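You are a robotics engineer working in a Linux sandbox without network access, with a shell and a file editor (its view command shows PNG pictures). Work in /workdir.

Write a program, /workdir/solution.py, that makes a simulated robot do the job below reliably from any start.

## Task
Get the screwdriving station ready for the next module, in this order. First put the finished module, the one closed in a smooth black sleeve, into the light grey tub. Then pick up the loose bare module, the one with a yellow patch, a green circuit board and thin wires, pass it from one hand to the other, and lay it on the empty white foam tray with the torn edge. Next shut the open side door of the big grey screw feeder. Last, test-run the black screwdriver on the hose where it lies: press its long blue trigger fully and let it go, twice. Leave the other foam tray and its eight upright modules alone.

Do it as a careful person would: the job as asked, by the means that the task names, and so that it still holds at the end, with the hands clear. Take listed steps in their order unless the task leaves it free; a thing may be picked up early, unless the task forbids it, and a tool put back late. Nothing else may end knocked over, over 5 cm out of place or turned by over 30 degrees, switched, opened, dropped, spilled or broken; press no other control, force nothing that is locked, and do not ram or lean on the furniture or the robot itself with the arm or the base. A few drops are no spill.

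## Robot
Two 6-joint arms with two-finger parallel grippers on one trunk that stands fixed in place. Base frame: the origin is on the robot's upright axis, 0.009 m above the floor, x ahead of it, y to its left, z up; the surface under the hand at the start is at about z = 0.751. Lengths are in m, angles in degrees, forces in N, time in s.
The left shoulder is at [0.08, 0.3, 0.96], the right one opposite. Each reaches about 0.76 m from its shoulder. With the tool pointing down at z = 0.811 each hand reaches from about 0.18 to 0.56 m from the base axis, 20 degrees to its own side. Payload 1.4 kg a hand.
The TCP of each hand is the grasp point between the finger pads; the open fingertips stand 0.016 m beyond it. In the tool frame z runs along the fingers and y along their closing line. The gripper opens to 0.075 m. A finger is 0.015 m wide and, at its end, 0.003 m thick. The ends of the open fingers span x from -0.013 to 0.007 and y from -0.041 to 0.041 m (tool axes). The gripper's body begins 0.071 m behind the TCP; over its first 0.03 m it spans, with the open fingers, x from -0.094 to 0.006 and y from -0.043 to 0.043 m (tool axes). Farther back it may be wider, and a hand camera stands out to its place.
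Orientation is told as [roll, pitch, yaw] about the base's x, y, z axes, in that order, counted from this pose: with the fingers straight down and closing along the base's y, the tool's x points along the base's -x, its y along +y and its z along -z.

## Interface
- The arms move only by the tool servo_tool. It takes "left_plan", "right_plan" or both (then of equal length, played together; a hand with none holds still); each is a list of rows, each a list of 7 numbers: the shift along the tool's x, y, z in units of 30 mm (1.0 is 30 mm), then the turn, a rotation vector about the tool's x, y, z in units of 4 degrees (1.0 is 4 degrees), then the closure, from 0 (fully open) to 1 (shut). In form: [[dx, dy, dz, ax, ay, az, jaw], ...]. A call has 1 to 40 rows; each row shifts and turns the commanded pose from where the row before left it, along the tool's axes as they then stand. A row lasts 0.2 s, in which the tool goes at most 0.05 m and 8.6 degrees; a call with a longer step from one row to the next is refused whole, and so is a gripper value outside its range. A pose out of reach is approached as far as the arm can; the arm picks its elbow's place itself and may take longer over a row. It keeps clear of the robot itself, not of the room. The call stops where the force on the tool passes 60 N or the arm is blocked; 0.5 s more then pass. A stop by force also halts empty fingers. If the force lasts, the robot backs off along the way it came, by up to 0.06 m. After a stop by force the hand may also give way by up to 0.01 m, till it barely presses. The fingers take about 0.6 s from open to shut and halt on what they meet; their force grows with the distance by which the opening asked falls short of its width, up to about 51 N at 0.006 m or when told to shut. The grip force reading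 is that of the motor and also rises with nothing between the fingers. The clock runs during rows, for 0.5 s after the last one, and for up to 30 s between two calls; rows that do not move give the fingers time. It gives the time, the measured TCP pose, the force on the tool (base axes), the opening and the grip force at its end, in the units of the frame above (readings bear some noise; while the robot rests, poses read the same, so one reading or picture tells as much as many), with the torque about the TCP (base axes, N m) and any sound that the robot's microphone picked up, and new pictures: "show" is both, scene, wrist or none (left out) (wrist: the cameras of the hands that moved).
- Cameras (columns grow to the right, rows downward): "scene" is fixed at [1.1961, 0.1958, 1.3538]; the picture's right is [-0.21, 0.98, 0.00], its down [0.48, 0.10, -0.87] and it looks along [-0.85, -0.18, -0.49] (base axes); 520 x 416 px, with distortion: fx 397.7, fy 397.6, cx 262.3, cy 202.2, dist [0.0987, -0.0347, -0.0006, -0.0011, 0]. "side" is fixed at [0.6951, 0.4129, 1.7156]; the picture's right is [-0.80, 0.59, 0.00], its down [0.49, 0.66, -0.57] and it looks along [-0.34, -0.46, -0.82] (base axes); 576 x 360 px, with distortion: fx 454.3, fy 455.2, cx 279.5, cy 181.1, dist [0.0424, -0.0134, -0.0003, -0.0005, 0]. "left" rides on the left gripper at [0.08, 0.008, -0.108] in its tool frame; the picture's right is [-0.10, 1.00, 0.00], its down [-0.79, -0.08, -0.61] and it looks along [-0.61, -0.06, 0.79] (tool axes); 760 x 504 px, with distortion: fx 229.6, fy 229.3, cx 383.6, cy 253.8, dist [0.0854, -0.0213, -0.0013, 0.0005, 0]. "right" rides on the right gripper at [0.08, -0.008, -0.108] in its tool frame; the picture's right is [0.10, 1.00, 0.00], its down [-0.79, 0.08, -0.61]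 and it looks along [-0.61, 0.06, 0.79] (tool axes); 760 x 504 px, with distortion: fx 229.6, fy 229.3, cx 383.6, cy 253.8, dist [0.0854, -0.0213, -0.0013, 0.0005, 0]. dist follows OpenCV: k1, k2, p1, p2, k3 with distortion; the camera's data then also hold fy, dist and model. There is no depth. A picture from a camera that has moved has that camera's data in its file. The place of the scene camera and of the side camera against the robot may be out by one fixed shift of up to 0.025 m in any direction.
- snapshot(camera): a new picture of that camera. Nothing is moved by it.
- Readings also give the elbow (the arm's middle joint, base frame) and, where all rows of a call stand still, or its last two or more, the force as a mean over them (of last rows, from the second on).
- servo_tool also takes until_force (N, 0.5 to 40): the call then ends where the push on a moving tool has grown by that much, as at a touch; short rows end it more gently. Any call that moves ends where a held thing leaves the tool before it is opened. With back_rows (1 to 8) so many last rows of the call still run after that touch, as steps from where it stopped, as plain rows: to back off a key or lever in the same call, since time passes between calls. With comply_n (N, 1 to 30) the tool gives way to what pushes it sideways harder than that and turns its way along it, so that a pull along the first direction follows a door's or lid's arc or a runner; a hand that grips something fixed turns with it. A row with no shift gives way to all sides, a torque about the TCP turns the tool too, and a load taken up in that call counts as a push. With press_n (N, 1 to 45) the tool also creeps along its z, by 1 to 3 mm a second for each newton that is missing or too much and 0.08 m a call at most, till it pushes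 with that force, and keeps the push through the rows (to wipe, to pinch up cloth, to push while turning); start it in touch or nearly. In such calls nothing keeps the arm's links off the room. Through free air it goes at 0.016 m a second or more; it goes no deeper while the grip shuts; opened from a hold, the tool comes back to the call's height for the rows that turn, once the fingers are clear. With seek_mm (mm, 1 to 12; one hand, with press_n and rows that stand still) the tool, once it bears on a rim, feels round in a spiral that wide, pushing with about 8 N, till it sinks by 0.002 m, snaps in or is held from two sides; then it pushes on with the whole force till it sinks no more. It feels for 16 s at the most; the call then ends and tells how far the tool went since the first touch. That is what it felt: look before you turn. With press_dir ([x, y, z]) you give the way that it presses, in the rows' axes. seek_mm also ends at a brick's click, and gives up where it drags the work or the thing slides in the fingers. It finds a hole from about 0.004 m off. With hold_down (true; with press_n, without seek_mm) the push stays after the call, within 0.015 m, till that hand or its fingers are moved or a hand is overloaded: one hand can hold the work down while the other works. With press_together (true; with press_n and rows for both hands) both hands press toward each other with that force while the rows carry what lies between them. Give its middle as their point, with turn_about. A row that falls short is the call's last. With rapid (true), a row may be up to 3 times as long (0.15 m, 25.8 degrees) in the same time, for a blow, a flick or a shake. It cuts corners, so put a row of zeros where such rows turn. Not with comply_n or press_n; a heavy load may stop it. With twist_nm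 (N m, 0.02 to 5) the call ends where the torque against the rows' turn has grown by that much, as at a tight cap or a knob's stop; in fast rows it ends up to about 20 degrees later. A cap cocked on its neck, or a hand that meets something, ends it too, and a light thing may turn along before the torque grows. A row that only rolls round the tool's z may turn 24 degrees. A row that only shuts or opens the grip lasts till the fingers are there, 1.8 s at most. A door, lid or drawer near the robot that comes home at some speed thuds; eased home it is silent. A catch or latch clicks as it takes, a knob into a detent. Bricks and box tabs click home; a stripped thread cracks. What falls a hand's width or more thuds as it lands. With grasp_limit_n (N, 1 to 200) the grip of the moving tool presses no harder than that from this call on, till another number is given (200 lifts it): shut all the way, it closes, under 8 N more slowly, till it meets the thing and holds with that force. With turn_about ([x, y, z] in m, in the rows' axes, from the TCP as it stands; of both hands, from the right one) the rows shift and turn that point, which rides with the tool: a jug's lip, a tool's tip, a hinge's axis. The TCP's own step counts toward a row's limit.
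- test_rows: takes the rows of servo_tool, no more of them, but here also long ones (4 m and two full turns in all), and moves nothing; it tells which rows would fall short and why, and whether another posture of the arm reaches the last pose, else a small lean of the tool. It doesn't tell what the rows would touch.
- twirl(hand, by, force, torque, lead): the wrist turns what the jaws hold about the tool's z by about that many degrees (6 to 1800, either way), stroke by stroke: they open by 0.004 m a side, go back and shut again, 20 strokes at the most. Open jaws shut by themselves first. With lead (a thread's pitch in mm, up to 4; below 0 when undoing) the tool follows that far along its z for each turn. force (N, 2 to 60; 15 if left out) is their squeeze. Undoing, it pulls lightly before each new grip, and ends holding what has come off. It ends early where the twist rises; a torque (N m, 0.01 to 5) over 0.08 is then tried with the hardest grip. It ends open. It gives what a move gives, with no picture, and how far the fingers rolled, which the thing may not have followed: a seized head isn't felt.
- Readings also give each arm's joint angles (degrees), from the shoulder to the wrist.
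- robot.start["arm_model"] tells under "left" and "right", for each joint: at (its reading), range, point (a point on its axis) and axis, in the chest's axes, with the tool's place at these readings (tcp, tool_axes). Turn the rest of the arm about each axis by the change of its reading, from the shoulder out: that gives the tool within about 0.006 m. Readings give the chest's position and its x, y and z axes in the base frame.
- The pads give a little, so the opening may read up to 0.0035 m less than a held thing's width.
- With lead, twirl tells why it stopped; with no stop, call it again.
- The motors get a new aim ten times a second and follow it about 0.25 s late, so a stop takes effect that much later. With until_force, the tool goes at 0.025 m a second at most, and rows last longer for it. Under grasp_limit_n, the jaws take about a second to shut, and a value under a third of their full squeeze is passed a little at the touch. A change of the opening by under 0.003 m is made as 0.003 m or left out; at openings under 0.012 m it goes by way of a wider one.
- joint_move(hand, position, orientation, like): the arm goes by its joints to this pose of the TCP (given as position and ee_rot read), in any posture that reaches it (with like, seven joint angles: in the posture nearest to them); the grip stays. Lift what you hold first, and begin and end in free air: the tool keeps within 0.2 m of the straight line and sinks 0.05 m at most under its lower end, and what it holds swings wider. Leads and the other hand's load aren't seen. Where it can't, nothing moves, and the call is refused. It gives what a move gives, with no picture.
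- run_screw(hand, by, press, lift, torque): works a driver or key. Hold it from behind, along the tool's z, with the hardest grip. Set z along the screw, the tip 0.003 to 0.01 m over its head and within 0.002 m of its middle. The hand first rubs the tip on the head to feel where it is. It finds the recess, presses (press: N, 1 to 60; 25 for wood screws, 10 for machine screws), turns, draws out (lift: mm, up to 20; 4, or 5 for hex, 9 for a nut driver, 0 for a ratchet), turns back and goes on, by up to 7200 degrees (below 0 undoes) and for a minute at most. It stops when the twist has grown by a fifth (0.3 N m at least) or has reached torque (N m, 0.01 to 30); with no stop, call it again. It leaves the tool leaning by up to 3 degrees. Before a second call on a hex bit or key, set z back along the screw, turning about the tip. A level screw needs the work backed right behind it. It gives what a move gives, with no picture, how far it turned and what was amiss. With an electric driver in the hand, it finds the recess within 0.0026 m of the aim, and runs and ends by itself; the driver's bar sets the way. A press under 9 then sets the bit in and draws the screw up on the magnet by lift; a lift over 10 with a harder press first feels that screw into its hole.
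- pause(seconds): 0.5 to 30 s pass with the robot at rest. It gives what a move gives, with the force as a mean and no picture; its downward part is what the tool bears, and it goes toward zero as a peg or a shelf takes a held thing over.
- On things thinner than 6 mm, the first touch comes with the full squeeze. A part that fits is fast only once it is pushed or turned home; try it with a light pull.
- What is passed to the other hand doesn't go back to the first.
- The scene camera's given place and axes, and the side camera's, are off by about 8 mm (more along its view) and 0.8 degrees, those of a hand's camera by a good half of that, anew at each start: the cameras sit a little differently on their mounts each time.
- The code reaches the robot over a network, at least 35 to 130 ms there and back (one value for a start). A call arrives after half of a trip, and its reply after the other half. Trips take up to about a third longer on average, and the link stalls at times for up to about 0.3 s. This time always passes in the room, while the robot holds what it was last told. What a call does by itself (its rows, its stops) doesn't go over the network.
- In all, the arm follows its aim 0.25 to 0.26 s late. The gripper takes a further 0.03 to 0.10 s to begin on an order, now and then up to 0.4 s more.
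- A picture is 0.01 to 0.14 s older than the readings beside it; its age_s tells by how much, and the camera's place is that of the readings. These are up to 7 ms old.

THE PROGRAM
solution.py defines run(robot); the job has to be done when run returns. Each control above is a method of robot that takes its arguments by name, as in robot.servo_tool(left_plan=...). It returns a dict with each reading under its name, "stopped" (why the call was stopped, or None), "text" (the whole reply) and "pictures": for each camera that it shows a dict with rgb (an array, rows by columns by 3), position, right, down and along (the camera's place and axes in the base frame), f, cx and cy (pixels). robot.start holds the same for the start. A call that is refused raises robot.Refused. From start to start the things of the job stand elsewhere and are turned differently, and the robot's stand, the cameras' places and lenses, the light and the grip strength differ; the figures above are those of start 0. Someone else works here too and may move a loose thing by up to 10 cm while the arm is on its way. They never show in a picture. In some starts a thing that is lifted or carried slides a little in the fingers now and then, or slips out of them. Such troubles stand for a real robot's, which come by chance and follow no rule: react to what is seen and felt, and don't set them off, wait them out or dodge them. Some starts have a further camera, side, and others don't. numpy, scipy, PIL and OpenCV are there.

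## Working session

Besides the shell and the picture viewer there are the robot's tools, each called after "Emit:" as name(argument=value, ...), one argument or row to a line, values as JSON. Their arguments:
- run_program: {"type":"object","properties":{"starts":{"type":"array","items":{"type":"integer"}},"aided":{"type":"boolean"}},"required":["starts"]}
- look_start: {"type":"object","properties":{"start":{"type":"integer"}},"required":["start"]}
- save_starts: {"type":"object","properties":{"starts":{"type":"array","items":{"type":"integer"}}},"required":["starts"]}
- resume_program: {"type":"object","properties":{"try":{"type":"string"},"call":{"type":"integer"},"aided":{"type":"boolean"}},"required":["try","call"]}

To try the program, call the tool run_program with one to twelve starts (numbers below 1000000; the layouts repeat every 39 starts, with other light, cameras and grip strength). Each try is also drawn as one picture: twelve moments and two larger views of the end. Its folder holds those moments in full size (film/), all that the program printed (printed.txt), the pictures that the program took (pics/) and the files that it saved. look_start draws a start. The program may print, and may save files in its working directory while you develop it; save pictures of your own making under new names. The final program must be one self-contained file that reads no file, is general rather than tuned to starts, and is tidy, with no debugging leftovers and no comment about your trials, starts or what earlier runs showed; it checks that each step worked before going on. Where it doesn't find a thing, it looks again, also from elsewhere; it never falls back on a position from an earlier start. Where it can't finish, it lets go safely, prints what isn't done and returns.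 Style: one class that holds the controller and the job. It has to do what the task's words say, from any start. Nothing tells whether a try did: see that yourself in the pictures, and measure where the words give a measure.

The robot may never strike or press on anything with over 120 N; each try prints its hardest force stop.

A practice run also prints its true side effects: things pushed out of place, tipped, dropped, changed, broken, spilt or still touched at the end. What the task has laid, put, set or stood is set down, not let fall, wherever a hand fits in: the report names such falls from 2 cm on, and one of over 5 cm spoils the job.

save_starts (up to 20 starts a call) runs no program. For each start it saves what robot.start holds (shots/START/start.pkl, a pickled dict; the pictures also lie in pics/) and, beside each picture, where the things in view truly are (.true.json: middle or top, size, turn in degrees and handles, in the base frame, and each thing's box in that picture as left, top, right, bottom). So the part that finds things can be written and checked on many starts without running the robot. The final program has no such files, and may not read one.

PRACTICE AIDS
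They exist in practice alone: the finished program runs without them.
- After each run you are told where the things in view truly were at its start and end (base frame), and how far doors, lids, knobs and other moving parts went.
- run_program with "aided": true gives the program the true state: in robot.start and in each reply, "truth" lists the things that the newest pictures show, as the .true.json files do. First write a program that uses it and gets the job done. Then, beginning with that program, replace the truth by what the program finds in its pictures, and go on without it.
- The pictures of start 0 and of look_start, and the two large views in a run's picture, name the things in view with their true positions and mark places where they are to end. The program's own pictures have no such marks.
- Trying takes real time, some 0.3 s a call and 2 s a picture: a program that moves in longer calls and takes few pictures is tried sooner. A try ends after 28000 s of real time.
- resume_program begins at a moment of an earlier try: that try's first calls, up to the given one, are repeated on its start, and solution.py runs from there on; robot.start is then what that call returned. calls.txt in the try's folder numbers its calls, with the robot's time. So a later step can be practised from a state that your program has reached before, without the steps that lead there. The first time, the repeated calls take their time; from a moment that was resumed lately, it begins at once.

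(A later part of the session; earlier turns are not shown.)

```bash
cd /workdir/dev && cat p5_job.py
```

```text
    # ---------------------------------------------------------------- planning grasps

    @staticmethod
    def holds(name, pose, grips, tilts=(-30, -15, 0, 10, 20, 30, 40, 48)):
        """Ways to take a module with the fingers closing level: the tool's poses, from square
        to skewed, and how the module then lies in the tool. The tilts are in degrees."""
        holds = []
        for (point, axis, width, cost), side, tilt in product(grips, (-1, 1), np.radians(tilts)):
            if abs(pose[2, axis]) < 0.5:
                spot = moved(pose, np.array([point]) / 1000)[0] + 0.002 * UP
                heading = bearing(pose[:3, axis]) + side * np.pi / 2
                tools = frame(spot, aim(heading + SKEWS, tilt)) @ frame(-PAD)
                holds.append(SimpleNamespace(name=name, tools=tools, width=width / 1000, cost=cost,
                                             carried=inverse(tools[0]) @ pose))
        return holds

    def giving_holds(self, pose):
        """The giver takes the bare module face up by its board, leaning away from the head."""
        holds = self.holds("bare module", pose, [BY_BOARD], [48])
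        return [hold for hold in holds if hold.carried[2, 0] < -0.6 and pose[2, 2] > 0.5]

    def receiving_holds(self, pose, tilts=(64,)):
        """The receiver takes it by the head, from the other end."""
        holds = self.holds("bare module", pose, [BY_HEAD], tilts)
        return [hold for hold in holds if hold.carried[2, 0] > 0.3]

    def plan_pick(self, hand, hold):
        """The cost of picking a module up with a hold, and the tool's pose for it."""
        stops = [(hand, raised(hold.tools, height)) for height in (0, HOVER / 2, HOVER)]
        touch = ("bench", "low clutter", "tray", hold.name)
        cost, best = self.cheapest(hold.cost + 3 * abs(SKEWS), stops, hold.width + 0.02, touch)
        return cost, hold.tools[best]

    def plan_drop(self, hand, hold, spots, costs, holder=None, giver=None):
        """The cost of laying a module face up on the best of these spots, and the tool's pose.

        On the bench, one that can't be turned so far at once is stood on its cap, within easy
        reach. If a giver is named, the module must lie so that this hand can take it to give it.
        """
        tools = frame(axes=aim(*combinations(HEADINGS, np.radians(np.r_[-30:45:10, 44:61:4]))))
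        ups = np.arccos((tools @ hold.carried)[:, 2, :3].clip(-1, 1))
        lean = ups[:, 2] if holder else np.minimum(ups[:, 2], 2 * ups[:, 0])
        pose, spot = combinations(np.flatnonzero(lean < 0.5), range(len(spots)))
        if not len(pose):
            return np.inf, None
        tools, floor = tools[pose], FLOORS[holder].height if holder else 0
        outline = moved(tools, np.vstack([moved(hold.carried, corners(hold.name)), APEX]))
        tools[:, :2, 3] = spots[spot] - outline.mean(1)[:, :2]
        tools[:, 2, 3] = self.bench + floor + 0.001 - outline[..., 2].min(1)
        stops, touch = [(hand, tools), (hand, raised(tools, HOVER - floor))], ["bench", hold.name]
        lying = tools @ hold.carried
        yaws, reach = bearing(lying[:, :3, 0]), norm(spots[spot] - self.arms[hand].base[:2])
        costs = costs[spot] + 4 * lean[pose] + (lying[:, 2, 2] < 0.5) * (6 + 20 * abs(reach - 0.32))
        if holder == "tray":
            # Laid square to the tray, the module's head could tip into a slot.
            costs += 1.5 * np.cos(2 * (yaws - bearing(self.things[holder][:3, 0]))) ** 12
            touch.append(holder)
        if giver:
            giving = self.giving_holds(np.eye(4))[0]
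            taking = frame(lying[:, :3, 3], turn(2, yaws)) @ inverse(giving.carried)
            taking = np.where(lying[:, 2:3, 2:3] < 0.5, tools, taking)
            stops += [(giver, taking), (giver, raised(taking))]
        cost, best = self.cheapest(costs, stops, hold.width + 0.014, touch)
        return cost, tools[best]

    def plan_delivery(self, hand, hold):
        """Plans to lay a module where it belongs, as near the middle as may be."""
        holder = HOLDERS[hold.name]
        offsets = np.stack(combinations(*[np.arange(-4, 5) * 0.01] * 2, [0]), -1)
        offsets = offsets[norm(offsets) < FLOORS[holder].leeway]
        spots = moved(self.things[holder], offsets)[:, :2]
        return self.plan_drop(hand, hold, spots, (norm(offsets) / 0.02) ** 2, holder)

    def free_spots(self, name):
        """Spots of bare bench among the things of the job, and a cost for each that grows with
        the distance from the named module and with the nearness of all else."""
        spots = GRID[::20, ::20].reshape(-1, 2)
        known = np.vstack([moved(pose, corners(thing)) for thing, pose in self.things.items()])
        outline = cv2.convexHull(known[:, :2].astype(np.float32))
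        inside = [cv2.pointPolygonTest(outline, tuple(spot), True) > -0.04 for spot in spots]
        room = self.room(spots, name).min(0)
        free = inside & (room > 0.045)
        away = norm(spots[free] - self.things[name][:2, 3])
        return spots[free], 2 * away + 5 * np.exp(-room[free] / 0.03)

    def plan_transfer(self, name, hands, plan_drop):
        """The best hand, hold and tool pose to pick a module up so that it can be laid down."""
        least, plan = np.inf, None
        for hand, hold in product(hands, self.holds(name, self.things[name], GRIPS[name])):
            cost, tool = self.plan_pick(hand, hold)
            if cost < least:
                cost += plan_drop(hand, hold)[0]
            if cost < least:
                least, plan = cost, (hand, hold, tool)
        return plan

    def plan_shift(self, name, hands, giver=None):
        """Plans to pick a module up only to lay it on the bench in a better way."""
        spots = self.free_spots(name)
        return self.plan_transfer(
            name, hands, lambda hand, hold: self.plan_drop(hand, hold, *spots, giver=giver))

    # ---------------------------------------------------------------- handling

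    def reach_down(self, hand, hold, tool):
        """Sets the open fingers around a module, after a last look at it from just above.
        Leaning fingers come down a little short, so that they don't land on it."""
        self.arms[hand].opening = hold.width + 0.04
        self.travel(hand, raised(tool))
        tool = self.confirm(hand, hold.name) @ tool
        short = frame(tool[:3, 2] * (-0.005, -0.005, 0)) @ tool
        self.arms[hand].opening, self.moved_at[hold.name] = hold.width + 0.02, len(self.views)
        self.slide(hand, raised(short, 0.024))
        self.settle(hand, raised(short, 0.024), 0.0025)
        self.slide(hand, short, 0.04)
        require(self.settle(hand, tool) < 0.006, f"the fingers didn't get around the {hold.name}")

    def is_holding(self, hand):
        """Tells by their opening whether the fingers still hold their load."""
        return self.width(hand) > self.arms[hand].load.width / 4

    def check_load(self, hand):
        """Makes sure that the load is still in the hand. If not, it will be looked for below."""
        name = self.arms[hand].load.name
        if not self.is_holding(hand):
            self.unload(hand)
            raise RuntimeError(f"the {name} is not in the {hand} hand")

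    def unload(self, hand):
        """Notes that the load has left the hand."""
        arm = self.arms[hand]
        pose = self.tool(hand) @ arm.load.carried
        pose[2, 3] = min(pose[2, 3], self.bench + 0.02)
        self.note(arm.load.name, pose)
        self.moved_at[arm.load.name] = len(self.views)
        arm.load = None

    def grip(self, hand, hold):
        """Shuts the fingers on a module and checks their opening against its width."""
        self.set_fingers(hand, 0)
        self.hold_still(hand, 3)
        self.trace("grip", hand, self.width(hand), hold.width)
        if not -0.007 < self.width(hand) - hold.width < 0.009:
            self.set_fingers(hand, hold.width + 0.02)
            raise RuntimeError(f"the fingers didn't close on the {hold.name}")
        self.arms[hand].load = hold
        self.solids.pop(hold.name, None)

    def pick(self, hand, hold, tool):
        self.reach_down(hand, hold, tool)
        self.grip(hand, hold)
        self.slide(hand, raised(self.tool(hand)))
        self.check_load(hand)

    def lay_down(self, hand, plan, holder=None):
        """Carries the load to a planned pose, on the bench or in a holder, and lets it go."""
        (cost, tool), load = plan, self.arms[hand].load
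        require(cost < np.inf, f"the {hand} hand can't lay the {load.name} down")
        height = HOVER - (FLOORS[holder].height if holder else 0)
        self.travel(hand, raised(tool, height))
        self.check_load(hand)
        if holder:
            correction = self.confirm(hand, holder) @ tool - tool
            tool = frame(correction[:3, 3]) @ tool
        self.settle(hand, raised(tool, height), 0.004)
        self.slide(hand, tool, 0.04)
        self.settle(hand, tool, 0.003)
        self.check_load(hand)
        require(self.tool(hand)[2, 3] < tool[2, 3] + 0.012, f"the {load.name} didn't come down")
        self.set_fingers(hand, self.width(hand) + 0.014)
        self.unload(hand)
        self.slide(hand, raised(self.tool(hand), height))

    def lay_aside(self, hand, giver=None):
        load = self.arms[hand].load
        self.lay_down(hand, self.plan_drop(hand, load, *self.free_spots(load.name), giver=giver))

    def deliver(self, hand):
        """Lays the load where it belongs, or on the bench if this hand can't get there."""
        load = self.arms[hand].load
        self.locate(HOLDERS[load.name])
        plan = self.plan_delivery(hand, load)
        if plan[0] < np.inf:
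            self.lay_down(hand, plan, HOLDERS[load.name])
        else:
            self.lay_aside(hand)

    def nudge_toward(self, name, taker):
        """Slides a module toward a hand that can't reach it, with one finger of the other."""
        hand, choices = OTHER[taker], []
        for hold, side in product(self.holds(name, self.things[name], GRIPS[name]), (-1, 1)):
            ends = hold.tools @ frame((0, 0.08 * side, 0))
            costs = 3 * abs(SKEWS) + 30 * norm(ends[:, :2, 3] - self.arms[taker].base[:2])
            stops = [(hand, poses) for poses in (raised(hold.tools), hold.tools, ends)]
            cost, best = self.cheapest(costs, stops, hold.width + 0.02, ("bench", name))
            choices.append((cost, hold, hold.tools[best], side))
        cost, hold, tool, side = min(choices, key=lambda choice: choice[0])
        require(cost < np.inf, f"no hand can get at the {name}")
        self.reach_down(hand, hold, tool)
        self.slide(hand, self.tool(hand) @ frame((0, 0.08 * side, 0)), 0.04)
        self.slide(hand, self.tool(hand) @ frame((0, -0.008 * side, 0)), 0.04)
        self.note(name, self.tool(hand) @ hold.carried)
        self.slide(hand, raised(self.tool(hand)))

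    def take_to_give(self):
        """Picks the bare module up with a hand whose partner reaches the tray. Where it doesn't
        lie right for that, it is only turned or brought nearer for the next try."""
        name, received = "bare module", self.receiving_holds(np.eye(4))[0]
        onward = {hand: self.plan_delivery(OTHER[hand], received)[0] for hand in SIDE}
        giver = min(onward, key=onward.get)
        require(onward[giver] < np.inf, "no hand reaches the tray")
        choices = [(*self.plan_pick(hand, hold), hand, hold)
                   for hand, hold in product(SIDE, self.giving_holds(self.things[name]))]
        choices = [choice for choice in choices
                   if choice[0] < np.inf and onward[choice[2]] < onward[giver] + 2]
        if choices:
            _, tool, hand, hold = min(choices, key=lambda choice: choice[0] + onward[choice[2]])
            self.pick(hand, hold, tool)
            return
        plan = self.plan_shift(name, [giver], giver)
        if plan:
            self.pick(*plan)
            self.lay_aside(giver, giver)
        else:
            self.nudge_toward(name, giver)

    def present(self, giver):
        """Holds the bare module out low over the bench, where both hands get at it easily."""
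        load, receiver = self.arms[giver].load, OTHER[giver]
        spots, costs = self.free_spots(load.name)
        spot, heading = combinations(range(len(spots)), HEADINGS)
        places = np.c_[spots[spot], np.full(len(spot), self.bench + HOVER + 0.011)]
        gives = frame(places, aim(heading, np.radians(48))) @ frame(-PAD)
        module = frame(axes=aim(0, np.radians(48))) @ load.carried
        takes = gives @ load.carried @ inverse(self.receiving_holds(module)[0].carried)
        stops = [(hand, drawn_back(tools, length)) for length in (0, 0.05)
                 for hand, tools in ((giver, gives), (receiver, takes))]
        cost, best = self.cheapest(0.3 * costs[spot], stops, 0.055, least=0.012, parked=True)
        require(cost < np.inf, "there is no place to pass the module")
        self.travel(giver, gives[best])
        self.check_load(giver)

    def hand_over(self, giver):
        """The other hand looks at the module, takes it by the head, and the giver lets go."""
        self.present(giver)
        load, receiver = self.arms[giver].load, OTHER[giver]
        parts, first = SHAPES[load.name].parts, len(self.views)
        self.look(giver)
        pose = self.tool(giver) @ load.carried
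        self.arms[receiver].opening = FULL_OPENING
        for _ in range(2):
            self.look_at(pose[:3, 3], UP - 0.6 * pose[:3, 0], [receiver])
        for standoff in (0.045, 0):
            pose, score = self.fit(parts, self.views[first:], pose[None],
                                   (0.004, 0.004, 0.004, 0.1, 0.1, 0.15), 24)
            self.trace("in hand", round(score, 2), to_vector(inverse(self.tool(giver) @ load.carried) @ pose))
            require(score > 0.35, "the module is not to be seen in the hand")
            holds = self.receiving_holds(pose, range(56, 81, 3))
            require(holds, "the module has rolled over in the hand")
            tools = np.array([hold.tools[0] for hold in holds])
            stops = [(receiver, drawn_back(tools, length)) for length in (0, 0.045)]
            cost, best = self.cheapest(0.3 * np.arange(len(holds)), stops, 0.058, ("hand",))
            require(cost < np.inf, "the other hand can't get at the module")
            if standoff:
                self.travel(receiver, drawn_back(tools[best], standoff))
                self.settle(receiver, drawn_back(tools[best], standoff), 0.003)
                self.look(receiver)
        self.arms[receiver].opening = 0.058
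        self.slide(receiver, tools[best], 0.04)
        require(self.settle(receiver, tools[best]) < 0.006, "the other hand didn't get there")
        self.grip(receiver, holds[best])
        self.receiver, self.arms[giver].load = receiver, None
        self.set_fingers(giver, 0.018)
        self.slide(giver, drawn_back(self.tool(giver), 0.05), 0.04)
        self.check_load(receiver)

    def press(self, hand, way, clicks, surplus, most):
        """Presses ever harder with the fingertips, up to the most force, until there have been
        more clicks than the given number; then harder by a surplus factor, and eases off.

        The soft joints press by lagging behind their aims. Far out, a firm push takes more lag
        than the robot will hold, so there its last part is one quick row in and one back.
        """
        arm, joints, tool = self.arms[hand], self.joints(hand), self.tool(hand)
        levers, forces = self.leverage(hand, joints), np.arange(0, most, 0.25)
        # A stretched arm draws inward as it gives, which a slant outward makes up for.
        slant = np.interp(norm(levers @ way / JOINT_STIFFNESS @ levers), (0.005, 0.011), (0, 0.11))
        push = way + slant * turn(2, bearing(tool[:3, 3] - arm.base))[:, 0]
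        bent = self.tool(hand, joints + np.outer(forces, levers @ push / JOINT_STIFFNESS))
        aims, step, enough = bent @ inverse(tool) @ arm.sent, 0, forces[-1]
        while True:
            if self.clicks > clicks:
                enough = min(enough, round(surplus * forces[step] + 5))
            gone, asked = (norm((pose - tool)[:3, 3]) for pose in (self.tool(hand), bent[step]))
            if forces[step] >= enough or gone > 0.012 + 0.08 * asked:
                break
            steady = rows_between(self.read_pose(hand), aims) < np.interp(forces, *LONGEST_LAG)
            onward = sum(steady & (forces <= min(forces[step] + 3, enough))) - 1
            if onward <= step:
                hardest = aims[(rows_between(aims[step], aims) < 3) & (forces <= enough)][-1]
                self.send(hand, [hardest, hardest, aims[step]], rapid=True)
                break
            step = onward
            if not self.send(hand, [aims[step]] * 3):
                break
        if not self.reading["stopped"]:
            self.send(hand, aims[np.linspace(step, 0, 6, dtype=int)])

    def back_off(self):
        """After a setback: frees both hands and notes a load that is gone."""
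        for hand, arm in self.arms.items():
            if self.clearance(hand, self.joints(hand))[0] < 0.015:
                tool = self.tool(hand)
                escapes = np.array([raised(drawn_back(tool, back), up) for back, up in
                                    ((0, 0.04), (0.03, 0.03), (0.05, 0))])
                cost, best = self.cheapest(np.zeros(3), [(hand, escapes)], least=-0.005, parked=False)
                if cost < np.inf:
                    self.slide(hand, escapes[best])
            if arm.load and not self.is_holding(hand):
                self.unload(hand)

    # ---------------------------------------------------------------- the job

    def carrier(self):
        return next((hand for hand, arm in self.arms.items() if arm.load), None)

    def survey(self):
        if not self.views:
            self.calibrate()
        self.map_clutter()
        self.locate("screwdriver", closely=False)
        self.locate("feeder", closely=False)
        self.solids["door"] = [block(*DOOR_SWEEP, self.things["feeder"] @ HINGE)]
        for name in ("tray", "tub", *HOLDERS):
            self.locate(name, closely=name in FLOORS)
        self.map_clutter()
        return True

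    def stow_sleeved_module(self):
        name = "sleeved module"
        if not self.carrier():
            self.locate(name)
            if self.is_in_holder(name):
                return True
            plan = self.plan_transfer(name, SIDE, self.plan_delivery)
            if not plan and self.things[name][2, 2] < 0.5:
                plan = self.plan_shift(name, SIDE)
            if not plan:
                tub = self.things["tub"][:3, 3]
                nearer = min(SIDE, key=lambda hand: norm(self.arms[hand].base - tub))
                self.nudge_toward(name, nearer)
                return False
            self.pick(*plan)
        self.deliver(self.carrier())
        return False

    def pass_bare_module(self):
        name = "bare module"
        if not self.carrier():
            self.locate(name)
            if not self.receiver:
                self.take_to_give()
            elif self.is_in_holder(name):
                return True
            else:
                plan = (self.plan_transfer(name, [self.receiver], self.plan_delivery)
                        or self.plan_shift(name, [self.receiver]))
                require(plan, f"the {self.receiver} hand can't get at the {name}")
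                self.pick(*plan)
        hand = self.carrier()
        if hand and not self.receiver:
            if self.arms[hand].load.width < 0.01:
                self.hand_over(hand)
            else:
                self.lay_aside(hand, hand)
        if self.receiver:
            self.deliver(self.receiver)
        return False

    def shut_door(self):
        """Pushes the door along its arc with the shut fingertips until its catch clicks."""
        angle = self.see_door()
        if (self.door_clicked and angle < 0.2) or (self.door_pushes > 1 and angle < 0.06):
            return True
        require(self.door_pushes < 4, "the door doesn't stay shut")
        hinge = self.things["feeder"] @ HINGE
        heading, tilt, roll, radius, height, lead = combinations(
            np.radians(np.arange(-130, -19, 10)), np.radians([30, 45, 60, 75, 90]),
            np.radians([-90, -45, 0, 45, 90]), [0.075, 0.095, 0.11], [0.19, 0.25], [0.25, 0.45, 0.7])
        axes = hinge[:3, :3] @ aim(heading, tilt, roll)

        def on_arc(angles):
            tips = hinge @ frame(axes=turn(2, -angles)) @ frame(np.c_[-radius, 0 * radius, height])
            return frame(tips[:, :3, 3], axes) @ frame(-APEX)

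        starts, ajar = max(angle, 0) + lead, self.solids["door"]
        costs = (1 + axes[:, :, 2] @ hinge[:3, 1] + 15 * abs(radius - 0.095) + abs(lead - 0.45)
                 + 0.1 * abs(roll))
        choices = []
        for hand in SIDE:
            joints, reached = self.solve(hand, on_arc(starts))
            self.solids["door"] = ajar
            reached[reached] = self.clearance(hand, joints[reached], 0, parked=True) > 0.012
            self.solids["door"] = [block(*box, hinge) for box in DOOR_BOXES]
            stops = [(hand, on_arc(share * starts)) for share in (-0.04, 0.3, 0.6, 1)]
            choices.append((*self.cheapest(np.where(reached, costs, np.inf), stops, 0,
                                           ("door", "feeder")), hand))
        self.solids["door"] = ajar
        cost, best, hand = min(choices)
        require(cost < np.inf, "no hand can get at the door")
        self.trace("door plan", hand, round(cost, 2), np.degrees([heading[best], tilt[best], roll[best]]), radius[best], height[best], lead[best])
        swing = [*np.linspace(starts[best], 0.1, 14), 0.07, 0.04, 0.01, -0.02, -0.05]
        arc = np.array([on_arc(np.full(len(starts), angle))[best] for angle in swing])
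        self.set_fingers(hand, 0, 10)
        self.travel(hand, arc[0])
        clicks, path = self.clicks, self.solve(hand, arc)[0]
        for stretch in np.split(path, range(14, len(path))):
            if not self.follow(hand, stretch, 0.04) or self.clicks > clicks:
                break
        else:
            self.press(hand, -hinge[:3, 1], clicks, 1, 14 + 8 * self.door_pushes)
        self.door_pushes += 1
        self.door_clicked |= self.clicks > clicks
        self.solids["door"] = [block(*box, hinge) for box in DOOR_BOXES]
        self.follow(hand, path[12::-1], 0.1)
        self.arms[hand].opening = FULL_OPENING
        return False

    def test_screwdriver(self):
        """Presses the trigger down with the shut fingertips, past its click, and lets it go.
        The hand stands as upright as it can, with its camera looking along the trigger."""
        self.locate("screwdriver")
        heading, tilt, roll = combinations(HEADINGS, np.radians(np.arange(0, 61, 2)),
                                           np.radians([0, -90, 90]))
        driver, axes, choices = self.things["screwdriver"], aim(heading, tilt, roll), []
        spot = moved(driver, TRIGGER_END + np.outer(np.minimum(tilt, 0.6), (0.004, 0.004, 0)))
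        lowest = TIP_MIDDLE + np.clip(-0.03 * axes[:, 2], -TIP_HALF, TIP_HALF)
        tools = frame(spot, axes) @ frame(-lowest)
        for hand, arm in self.arms.items():
            sight = (raised(tools, 0.04) @ arm.mount)[:, :3, 3] - spot
            swivel = self.solve(hand, tools)[0][:, 4] - np.pi / 2
            costs = 6 * tilt + 2 * abs(swivel) + 2 * abs(sight @ driver[:3, 1] / sight[:, 2])
            stops = [(hand, raised(tools, height)) for height in (-0.004, 0.04)]
            choices.append((*self.cheapest(costs, stops, 0, ["screwdriver"]), hand))
        cost, best, hand = min(choices)
        require(cost < np.inf, "no hand can get at the trigger")
        self.trace("trigger plan", hand, round(cost, 2), np.degrees([heading[best], tilt[best], roll[best]]))
        self.arms[hand].opening = 0.04
        self.travel(hand, raised(tools[best], 0.04))
        tool = self.confirm(hand, "screwdriver") @ tools[best]
        self.set_fingers(hand, 0, 10)
        while self.test_runs < 2:
            self.slide(hand, raised(tool, 0.01), 0.04)
            require(self.settle(hand, raised(tool, 0.01), 0.002) < 0.009,
                    "the fingers didn't get over the trigger")
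            clicks = self.clicks
            self.slide(hand, raised(tool, -0.002), 0.02)
            self.press(hand, -UP, clicks, 1.3, HARDEST_PUSH)
            self.test_runs += self.clicks > clicks
            self.slide(hand, raised(tool, 0.04), 0.04)
            self.get_in_step(hand)
            require(self.clicks > clicks, "the trigger didn't click")
        return True

    def attempt(self, action):
        """Runs an action and gives its result. A setback is noted and gives None."""
        try:
            return action()
        except (RuntimeError, self.robot.Refused) as setback:
            print(f"Setback: {setback}.")
            self.setbacks.append(str(setback))
            return None

    def persist(self, step):
        """Repeats a step until it finds its work done, or until the same setback keeps coming."""
        self.setbacks = []
        for _ in range(16):
            done = self.attempt(step)
            if done:
                return True
            if done is None:
                self.attempt(self.back_off)
                if self.setbacks.count(self.setbacks[-1]) > 4:
                    break
        return False

    def empty_hands(self):
        if self.carrier():
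            self.lay_aside(self.carrier())
        return True

    def finish(self):
        """Sets down what a hand still holds and takes both hands clear."""
        self.attempt(self.back_off)
        self.persist(self.empty_hands)
        for hand in (*SIDE, *SIDE):
            self.attempt(lambda: self.park(hand))

    def work(self):
        steps = [(self.survey, "find the things of the job"),
                 (self.stow_sleeved_module, "put the sleeved module into the tub"),
                 (self.pass_bare_module, "pass the bare module over and lay it on the tray"),
                 (self.shut_door, "shut the feeder's door"),
                 (self.test_screwdriver, "test-run the screwdriver twice")]
        while steps and self.persist(steps[0][0]):
            steps.pop(0)
        self.finish()
        print("Not done: " + "; ".join(task for _, task in steps) if steps else "The job is done.")


def run(robot):
    Station(robot).work()
```

```bash
cd /workdir/dev && cat p4_see.py
```

```text
    # ---------------------------------------------------------------- finding things

    def colour_cast(self, hand):
        """What grey looks like to a hand's camera."""
        pixels = np.vstack([view.rgb[::8, ::8][view.free[::8, ::8] > view.mat[::8, ::8]]
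                            for view in self.views if view.hand == hand]).astype(np.float32)
        pixels = pixels[(pixels.min(1) > 30) & (pixels.max(1) < 245)]
        return np.median(pixels / pixels.mean(1, keepdims=True), 0)

    def evidence(self, view, colour):
        """A picture of how much a view speaks for a colour, from -100 to 100."""
        if view.evidence is None:
            rgb = cv2.GaussianBlur(view.rgb.astype(np.float32), (0, 0), 0.7)
            burnt_out = (rgb.min(2, keepdims=True) / 255) ** 8
            red, green, blue = cv2.split(rgb / self.colour_cast(view.hand) ** (1 - burnt_out) + 6)
            shade, greenness, blueness = np.log([red + green + blue, green / red, blue / red])
            mat = ((greenness > 0.1) & (green > 0.95 * blue) & (view.free > 0)).astype(np.float32)
            bright = np.clip((shade - surroundings(shade, mat)) / 0.5, -1, 1)
            coolness, warmth = np.log(blue / green), np.log(np.minimum(red, green) / blue)
            solid = 2 - 4.4 * greenness / np.maximum(surroundings(greenness, mat), 0.1)
            solid = np.clip(np.maximum(solid, 20 * coolness), -1, 1)
            inner = cv2.erode(np.float32(solid > 0), np.ones((3, 3)))
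            pattern = masked_blur(abs(shade - masked_blur(shade, inner, 5)), inner, 5) * inner
            colours = {
                "solid": solid, "mat": -solid, "light": 0.6 * solid + 0.4 * bright,
                "dark": 0.7 * solid - 0.3 * bright, "slotted": (pattern - 0.055) / 0.03,
                "cream": np.min([(warmth - 0.07) / 0.07, solid, 2 * bright + 0.5], 0),
                "yellow": np.minimum((warmth - 0.5) / 0.3, solid),
                "blue": np.minimum(blueness / 0.15 - 2, 15 * coolness),
                "navy": np.minimum(blueness / 0.1 - 1.8, 15 * coolness)}
            colours.update({f"not {name}": -colours[name] for name in ("yellow", "navy")})
            view.evidence = {name: packed(value * view.free) for name, value in colours.items()}
        return unpacked(*view.evidence[colour])

    def overhead(self, views, colour, height):
        """The views' joint evidence of a colour at a height over the bench, on the grid."""
        total, weights = 0, 0.02
        for view in views:
            both = np.dstack([self.evidence(view, colour) / 100, view.free]).astype(np.float32)
            value, seen = cv2.split(self.from_above(view, both, height))
            rise = abs(view.pose[2, 3] - self.bench - height) + 0.05
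            steep = rise / np.hypot(rise, norm(GRID - view.pose[:2, 3]))
            total, weights = total + steep * value, weights + steep * seen
        return total / weights

    @staticmethod
    def best_views(views, points, count=6):
        """Those of the views that show the points best."""
        worth = np.array([sample(view.free, project(view, points)[None]).mean() ** 2
                          / norm(points.mean(0) - view.pose[:3, 3]) for view in views])
        return [views[k] for k in np.argsort(-worth)[:count] if worth[k] > 0.1]

    def agreement(self, parts, views, poses):
        """For each pose and part: the evidence summed over what the views show of it, and that
        area. A nearer view counts for more."""
        found, shown = np.zeros((2, len(poses), len(parts)))
        for number, part in enumerate(parts):
            points = moved(poses, part.points)
            areas = part.areas @ np.swapaxes(poses[:, :3, :3], 1, 2)
            for view in views:
                sight = view.pose[:3, 3] - points
                weight = np.maximum((areas * sight).sum(2), 0) / norm(sight) ** 3
                weight *= norm(view.pose[:3, 3] - points.mean((0, 1)))
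                pixels = project(view, points)
                weight *= sample(view.free, pixels)
                values = sample(self.evidence(view, part.colour), pixels)
                found[:, number] += (weight * values).sum(1) / 100
                shown[:, number] += weight.sum(1)
        return found, shown + 1e-9

    def likeness(self, part, views, pose):
        """How well the views show a part's colour where a pose puts it, from -1 to 1."""
        return np.divide(*self.agreement([part], views, pose[None])).item()

    def fit(self, parts, views, seeds, spread, rounds=12):
        """The pose near one of the seeds at which the parts agree best with the views, and how
        well. The spread gives the likely shifts along and turns about the base's axes."""
        origins, steps = np.arange(len(seeds)), np.zeros((len(seeds), 6))
        for size in np.geomspace(1, 0.03, rounds):
            picks = np.arange(max(100, 2 * len(origins))) % len(origins)
            nudges = self.random.normal(0, size, (len(picks), 6)) * np.sign(spread)
            nudges[:len(origins)] = 0
            origins, steps = origins[picks], steps[picks] + nudges
            change, poses = from_vector(steps * spread), seeds[origins]
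            poses = frame(poses[:, :3, 3] + change[:, :3, 3], (change @ poses)[:, :3, :3])
            found, shown = self.agreement(parts, views, poses)
            score = found.sum(1) / shown.sum(1).max()
            best = np.argsort(0.003 * (steps ** 2).sum(1) - score)[:12]
            origins, steps = origins[best], steps[best]
        return poses[best[0]], score[best[0]]

    def note(self, name, pose):
        """Remembers where a thing is, and that the arms must keep clear of it."""
        self.things[name] = pose
        self.solids[name] = [block(*box, pose) for box in SHAPES[name].boxes]

    def resting_poses(self, name, spot, face):
        """Poses, at all yaws, of a thing that lies on a face with its mark over a spot."""
        poses = frame(axes=turn(2, np.arange(0, 2 * np.pi, np.pi / 16)) @ face)
        marks = moved(poses, np.array([SHAPES[name].mark[1]]) / 1000)[:, 0]
        poses[:, :2, 3] = spot[:2] - marks[:, :2]
        poses[:, 2, 3] = self.bench - moved(poses, corners(name))[..., 2].min(1)
        return poses

    def footprints(self, names):
        """The cells of the grid that these things cover."""
        covered = np.zeros(GRID.shape[:2], np.uint8)
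        for name in names:
            outline = (moved(self.things[name], corners(name))[:, :2] - GRID[0, 0]) / PITCH
            cv2.fillConvexPoly(covered, cv2.convexHull(outline.astype(np.int32)), 1)
        return covered

    def map_clutter(self):
        """Maps all else on the bench: thin things like the hose are low, the others tall.
        Also notes where there is room for a module to turn up later."""
        solid = self.overhead(self.views, "solid", 0.011)
        taken = np.uint8(solid > 0.55)
        thick = cv2.morphologyEx(taken, cv2.MORPH_OPEN, np.ones((13, 13)))
        lumps, known = cv2.connectedComponents(thick)[1], self.footprints(self.things)
        tall = (lumps > 0) & ~np.isin(lumps, lumps[known > 0])
        low = cv2.erode(taken, np.ones((2, 2))) > cv2.dilate(known, np.ones((25, 25)))
        for name, cells, height in (("low clutter", low, 0.016), ("tall clutter", tall, 0.12)):
            distances = PITCH * cv2.distanceTransform(np.uint8(~cells), cv2.DIST_L2, 5)
            self.clutter[name] = distances, height
        modules = cv2.dilate(self.footprints(set(HOLDERS) & set(self.things)), np.ones((15, 15)))
        self.vacancy = np.clip(0.2 - 0.7 * solid + modules, -0.3, 0.4)

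    def recent_views(self, name):
        """The pictures taken since a thing last moved."""
        return self.views[self.moved_at[name]:]

    def candidates(self, name, since):
        """The spots of the bench that look most like a thing's mark, each with how much.
        A module that has moved is likeliest on a vacant spot, anything else near its last one."""
        colour, mark, radius = SHAPES[name].mark
        height = mark[2] / 1000 - corners(name)[:, 2].min()
        level, size = self.overhead(self.views[since:], colour, height), radius / 1000 / PITCH
        response = (cv2.GaussianBlur(level, (0, 0), 0.5 * size)
                    - cv2.GaussianBlur(level, (0, 0), 1.5 * size))
        peaks = response == cv2.dilate(response, np.ones((15, 15)), borderValue=9)
        if name == "feeder":
            peaks &= norm(GRID - self.things["screwdriver"][:2, 3]) < HOSE_REACH
        elif name != "screwdriver":
            peaks &= norm(GRID - self.things["screwdriver"][:2, 3]) < WORKPLACE_RADIUS
            peaks &= np.any([norm(GRID - arm.base[:2]) < REACH for arm in self.arms.values()], 0)
            peaks &= self.footprints(set(self.things) - {name}) == 0
        peaks &= response > 0.3
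        if since and name in self.things:
            near = np.clip(1.2 - 6 * norm(GRID - self.things[name][:2, 3]), -0.3, 0.4)
            response += self.vacancy if name in HOLDERS else near
        peaks &= response > 0.45
        order = np.argsort(-response[peaks])[:5]
        return [(np.r_[spot, self.bench + height], strength)
                for spot, strength in zip(GRID[peaks][order], response[peaks][order])]

    def fit_lying(self, name, views, spot, face=np.eye(3), more_parts=()):
        """The best pose of a thing that lies on a face near a spot, and how well it fits."""
        shift = SHAPES[name].mark[2] / 3000
        parts, spread = [*SHAPES[name].parts, *more_parts], (shift, shift, 0, 0, 0, 0.12)
        return max((self.fit(parts, views, half, spread)
                    for half in np.split(self.resting_poses(name, spot, face), 2)),
                   key=lambda found: found[1])

    def resting_face(self, name, views, spot):
        """The turn that lays a module on the face that its outline and colours speak for."""
        merits = []
        for face, odds in FACES[name]:
            mat = mat_beside(SHAPES[name].boxes[0], face)
            pose, score = self.fit_lying(name, views, spot, face, [mat])
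            colour = self.likeness(SHAPES[name].parts[0], views, pose)
            merits.append(odds + score + 0.2 * max(colour, 0))
        self.trace("faces", np.round(merits, 2))
        return FACES[name][np.argmax(merits)][0]

    def mat_around(self, name, pose):
        """The ring of mat around a thing, in its frame, but for where other loose things lie.
        The points face outward, so that those behind the thing don't count."""
        radius, slope = SHAPES[name].ring
        outward = turn(2, np.linspace(0, 2 * np.pi, 60, endpoint=False))[:, :, 0]
        points = np.r_[pose[:2, 3], self.bench] + radius / 1000 * outward
        areas = (UP + slope * outward) @ pose[:3, :3]
        for thing, gaps in self.gaps(points).items():
            if name in HOLDERS and thing in {*HOLDERS, *FLOORS} - {name}:
                areas[gaps < 0.015] *= 0.15
        return SimpleNamespace(colour="mat", points=moved(inverse(pose), points), areas=areas)

    def examine(self, name, views, spot, tumbled):
        """The likeliest pose of a thing near a spot, and how much speaks for it."""
        shape = SHAPES[name]
        points = moved(self.resting_poses(name, spot, np.eye(3))[0], shape.parts[0].points)
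        views = self.best_views(views, points)
        face = self.resting_face(name, views, spot) if tumbled else np.eye(3)
        pose, merit = self.fit_lying(name, views, spot, face)
        if face[2, 2] < 0.5:
            merit -= 0.1
        elif any(self.likeness(part, views, pose) < part.least for part in shape.parts):
            merit -= 0.5
        if shape.ring:
            merit += self.likeness(self.mat_around(name, pose), views, pose) - 1
        if tumbled:
            sights = [view.pose[:3, 3] - spot for view in views]
            merit -= 0.25 * max(2 - sum(sight[2] > 0.45 * norm(sight) for sight in sights), 0)
        return pose, merit

    def find(self, name, since, tumbled=False):
        """Searches the mat for a thing in the pictures from a number on. Tells if it is there;
        if not, the hunches say where a closer look might find it."""
        best = enough = 0.74 if SHAPES[name].ring else 0.88
        hunches = {}
        for spot, strength in self.candidates(name, since):
            if 0.4 * strength + 1 < best:
                break
            pose, merit = self.examine(name, self.views[since:], spot, tumbled)
            merit += 0.4 * strength
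            hunches[merit] = spot
            self.trace("cand", name, spot[:2], round(strength, 2), round(merit, 2))
            if merit > best:
                best, self.moved_at[name] = merit, since
                self.note(name, pose)
        self.hunches[name] = [hunches[merit] for merit in sorted(hunches, reverse=True)]
        return best > enough

    def find_in_holder(self, name):
        """Searches for a module where it belongs: an evenly dark or a yellow spot on the light
        floor. Tells whether it is there."""
        holder, floor = self.things[HOLDERS[name]], FLOORS[HOLDERS[name]]
        axes = [np.arange(-half, half, PITCH) for half in floor.half]
        points = moved(holder, np.dstack(np.meshgrid(*axes, [floor.height + 0.011])))
        total, weights = np.zeros(points.shape[:2] + (2,), np.float32), 0.02
        for view in self.close_views(name, points.reshape(-1, 3)):
            pixels = project(view, points)
            rgb = sample(cv2.GaussianBlur(view.rgb, (0, 0), 0.7), pixels) + 6.0
            tones = np.log(np.dstack([1 / rgb.mean(2), rgb[..., :2].mean(2) / rgb[..., 2]]))
            solid = sample(self.evidence(view, "solid"), pixels) > 0
            if solid.any():
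                total[solid] += tones[solid] - np.median(tones[solid], 0)
            weights = weights + sample(view.free, pixels)
        signs = np.maximum(cv2.erode(total[..., 0] / weights, np.ones((6, 6)), borderValue=0) / 0.38,
                           cv2.erode(total[..., 1] / weights, np.ones((3, 3)), borderValue=0) / 0.11)
        self.trace("in holder", name, signs.max())
        if signs.max() > 1:
            spot = points.reshape(-1, 3)[signs.argmax()]
            self.note(name, raised(self.resting_poses(name, spot, np.eye(3))[0], floor.height))
        return signs.max() > 1

    def is_in_holder(self, name):
        """Tells whether a module was last seen where it belongs."""
        spot = moved(inverse(self.things[HOLDERS[name]]), [self.mark(name)])[0]
        return (abs(spot[:2]) <= FLOORS[HOLDERS[name]].half).all()

    def mark(self, name):
        return moved(self.things[name], np.array([SHAPES[name].mark[1]]) / 1000)[0]

    def share_in_sight(self, hand, tools, points):
        """For each pose of the tool, the share of the points that the hand's camera would see."""
        views = [view for view in self.views if view.hand == hand and view.width > 0.07]
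        own = SimpleNamespace(**{**vars(views[0]), "pose": self.arms[hand].mount})
        free = cv2.erode(np.max([view.free for view in views], 0), np.ones((41, 41)), borderValue=0)
        return sample(free, project(own, moved(inverse(tools), points))).mean(1)

    def look_at(self, spot, side=UP, hands=tuple(SIDE), outline=()):
        """Looks at a spot from close by, if it can with a free hand: about from that side, with
        all of the outline in sight, and from another place than just before."""
        heading, tilt, roll, aside, distance = combinations(
            HEADINGS[::2], np.radians(np.arange(-10, 81, 15)), np.radians(np.arange(-100, 101, 50)),
            [-0.8, 0, 0.8], [0.2, 0.25, 0.31, 0.37, 0.46])
        axes = aim(heading, tilt, roll)
        sight = 0.27 * axes[:, :, 0] + aside[:, None] * axes[:, :, 1] - axes[:, :, 2]
        sight /= norm(sight)[:, None]
        tools = frame(spot + distance[:, None] * sight, axes) @ frame((-0.08, 0, 0.108))
        costs = 4 * distance + 2 * norm(sight - side / norm(side)) ** 2 + 0.2 * abs(aside)
        for view in self.views[-3:]:
            before = view.pose[:3, 3] - spot
            costs += 1.5 * np.exp(-(norm(sight - before / norm(before)) / 0.3) ** 2)
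        costs = {hand: costs + 0.2 * norm(self.solve(hand, tools)[0] - self.joints(hand))
                 + 0.3 * self.arms[hand].parked + 2 * bool(self.arms[hand].load) for hand in hands}
        for hand in hands if len(outline) else ():
            costs[hand] -= 12 * self.share_in_sight(hand, tools, outline)
        for _ in range(5):
            cost, best, hand = min((*self.cheapest(costs[hand], [(hand, tools)], least=0.025), hand)
                                   for hand in hands)
            if cost < np.inf and self.go_alone(hand, tools[best]):
                return self.look(hand)
            costs[hand] += 3 * (norm(tools[:, :3, 3] - tools[best, :3, 3]) < 0.12)
        raise RuntimeError("there is no place to look from")

    def look_around(self, hand):
        """Looks out over the bench from a new posture close to the trunk."""
        x, y, z, heading, tilt = self.random.uniform((0.3, 0.05, 0.97, -0.6, 0.6),
                                                     (0.36, 0.3, 1.05, 0.4, 1.1))
        if self.go_alone(hand, frame((x, SIDE[hand] * y, z), aim(SIDE[hand] * heading, tilt))):
            self.look(hand)

    def close_views(self, name, points):
        """The pictures since a thing last moved that show the points from close by and above."""
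        views = self.recent_views(name)
        sights = [view.pose[:3, 3] - points.mean(0) for view in views]
        return [view for view, sight in zip(views, sights)
                if norm(sight) < min(0.39, 1.7 * sight[2])
                and sample(view.free, project(view, points)[None]).mean() > 0.7]

    def look_closely(self, name):
        """Takes close pictures of a thing's place, more of them if it has tumbled. Tells whether
        any were lacking."""
        pose = self.things[name]
        views = self.close_views(name, moved(pose, SHAPES[name].parts[0].points))
        lacking = (2 if pose[2, 2] > 0.5 else 4) - len(views)
        for _ in range(lacking):
            self.look_at(self.mark(name))
        return lacking > 0

    def locate(self, name, closely=True):
        """Finds a thing. Until then it looks again: at what might be the thing, at where it was,
        and all around. As it may have been moved, the new pictures are also searched alone."""
        first, sightings = len(self.views), 0
        if closely and name in self.things:
            self.look_closely(name)
        for tries in range(9):
            disturbed = name in HOLDERS and (self.moved_at[name] or tries > 2)
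            starts = sorted({self.moved_at[name], first} - {len(self.views)})
            if (disturbed and self.find_in_holder(name)
                    or any(self.find(name, since, disturbed) for since in starts)):
                sightings += 1
                if not closely or sightings > 2 or not self.look_closely(name):
                    return
            elif "door" in self.solids and self.hunches.get(name) and tries % 3 == 0:
                self.look_at(self.hunches[name][tries // 3 % len(self.hunches[name])])
            elif name in self.things and tries % 3 == 1:
                self.look_at(self.mark(name))
            else:
                self.look_around(list(SIDE)[tries % 2])
        self.moved_at[name] = len(self.views)
        raise RuntimeError(f"the {name} is nowhere to be seen")

    def refine(self, name, views=None):
        """Fits a thing's place on its support anew, to the pictures that show it best."""
        parts, pose = SHAPES[name].parts, self.things[name]
        views = views or self.best_views(self.recent_views(name), moved(pose, parts[0].points), 4)
        self.note(name, self.fit(parts, views, pose[None], (0.004, 0.004, 0, 0, 0, 0.06))[0])

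    def confirm(self, hand, name):
        """Checks from above a thing that it is still in its place. Gives the small correction
        of that place that this closer look brings."""
        parts, known, views = SHAPES[name].parts, self.things[name], [self.look(hand)]
        pose, score = self.fit(parts, views, known[None], (0.005, 0.005, 0, 0, 0, 0.08))
        shift = norm(pose[:3, 3] - known[:3, 3])
        self.trace("confirm", name, round(score, 2), round(shift * 1000, 1), round(self.likeness(parts[0], views, known), 2))
        if score < 0.15 or shift > (0.015 if name in FLOORS else 0.007):
            self.moved_at[name] = len(self.views)
            raise RuntimeError(f"the {name} is not where it was")
        self.refine(name)
        return self.things[name] @ inverse(known)

    @staticmethod
    def knob_contrast(view, spots):
        """How much darker than its surroundings a view shows a knob-sized disc at each spot."""
        sight = spots - view.pose[:3, 3]
        across = aim(bearing(sight), np.arccos(-sight[:, 2] / norm(sight)))
        circle = turn(2, np.arange(16) * np.pi / 8)[:, :, 0]
        disc, ring = (project(view, moved(frame(spots, across), radius * circle))
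                      for radius in (0.005, 0.0135))
        shade = np.log(cv2.GaussianBlur(view.rgb.mean(2, np.float32), (0, 0), 0.7) + 6)
        contrast = (np.percentile(sample(shade, ring), 35, axis=1)
                    - np.percentile(sample(shade, disc), 70, axis=1))
        return np.maximum(contrast, 0) * sample(view.free, ring).min(1)

    def see_door(self):
        """Looks at the feeder's side until two pictures agree on the place of the door's knob.
        Gives the angle at which the door stands open."""
        feeder, views = self.things["feeder"], []
        spot = moved(feeder, [(0.1, 0.03, 0.2)])[0]
        arc = moved(feeder @ HINGE @ frame(axes=turn(2, -np.linspace(0, 1.3, 30))), [KNOB])[:, 0]
        outline = np.vstack([arc, moved(feeder, SHAPES["feeder"].parts[1].points[::5])])
        front = self.best_views(self.views, self.mark("feeder")[None], 3)
        angles, along, height = combinations(np.radians(np.arange(-4, 111)),
                                             np.arange(-5, 6) * 0.002, np.arange(-3, 4) * 0.002)
        swings = frame(np.c_[along, 0 * along, height], turn(2, -angles))
        for slant, rise in ((-0.2, 0.15), (0.2, 0.55), (0.6, 0.1), (-0.3, 0.7), (0.8, 0.6)):
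            views.append(self.look_at(spot, feeder[:3, :3] @ (slant, 1, rise), outline=outline))
            if len(views) < 2:
                continue
            self.refine("feeder", views + front)
            leaves = self.things["feeder"] @ HINGE @ swings
            scores = np.sort([self.knob_contrast(view, moved(leaves, [KNOB])[:, 0])
                              for view in views], 0)
            best = np.argmax(scores.mean(0) + scores[-2] - 10 * abs(along))
            self.trace("door", np.degrees(angles[best]), along[best], height[best], scores[-2, best], scores[-2].reshape(-1, 77 * 5).max(1).round(1))
            if scores[-2, best] > 1 - 0.1 * len(views):
                self.note("feeder", self.things["feeder"] @ frame((along[best], 0, 0)))
                self.solids["door"] = [block(*box, leaves[best]) for box in DOOR_BOXES]
                return angles[best]
        raise RuntimeError("the feeder's door is not to be seen")
```

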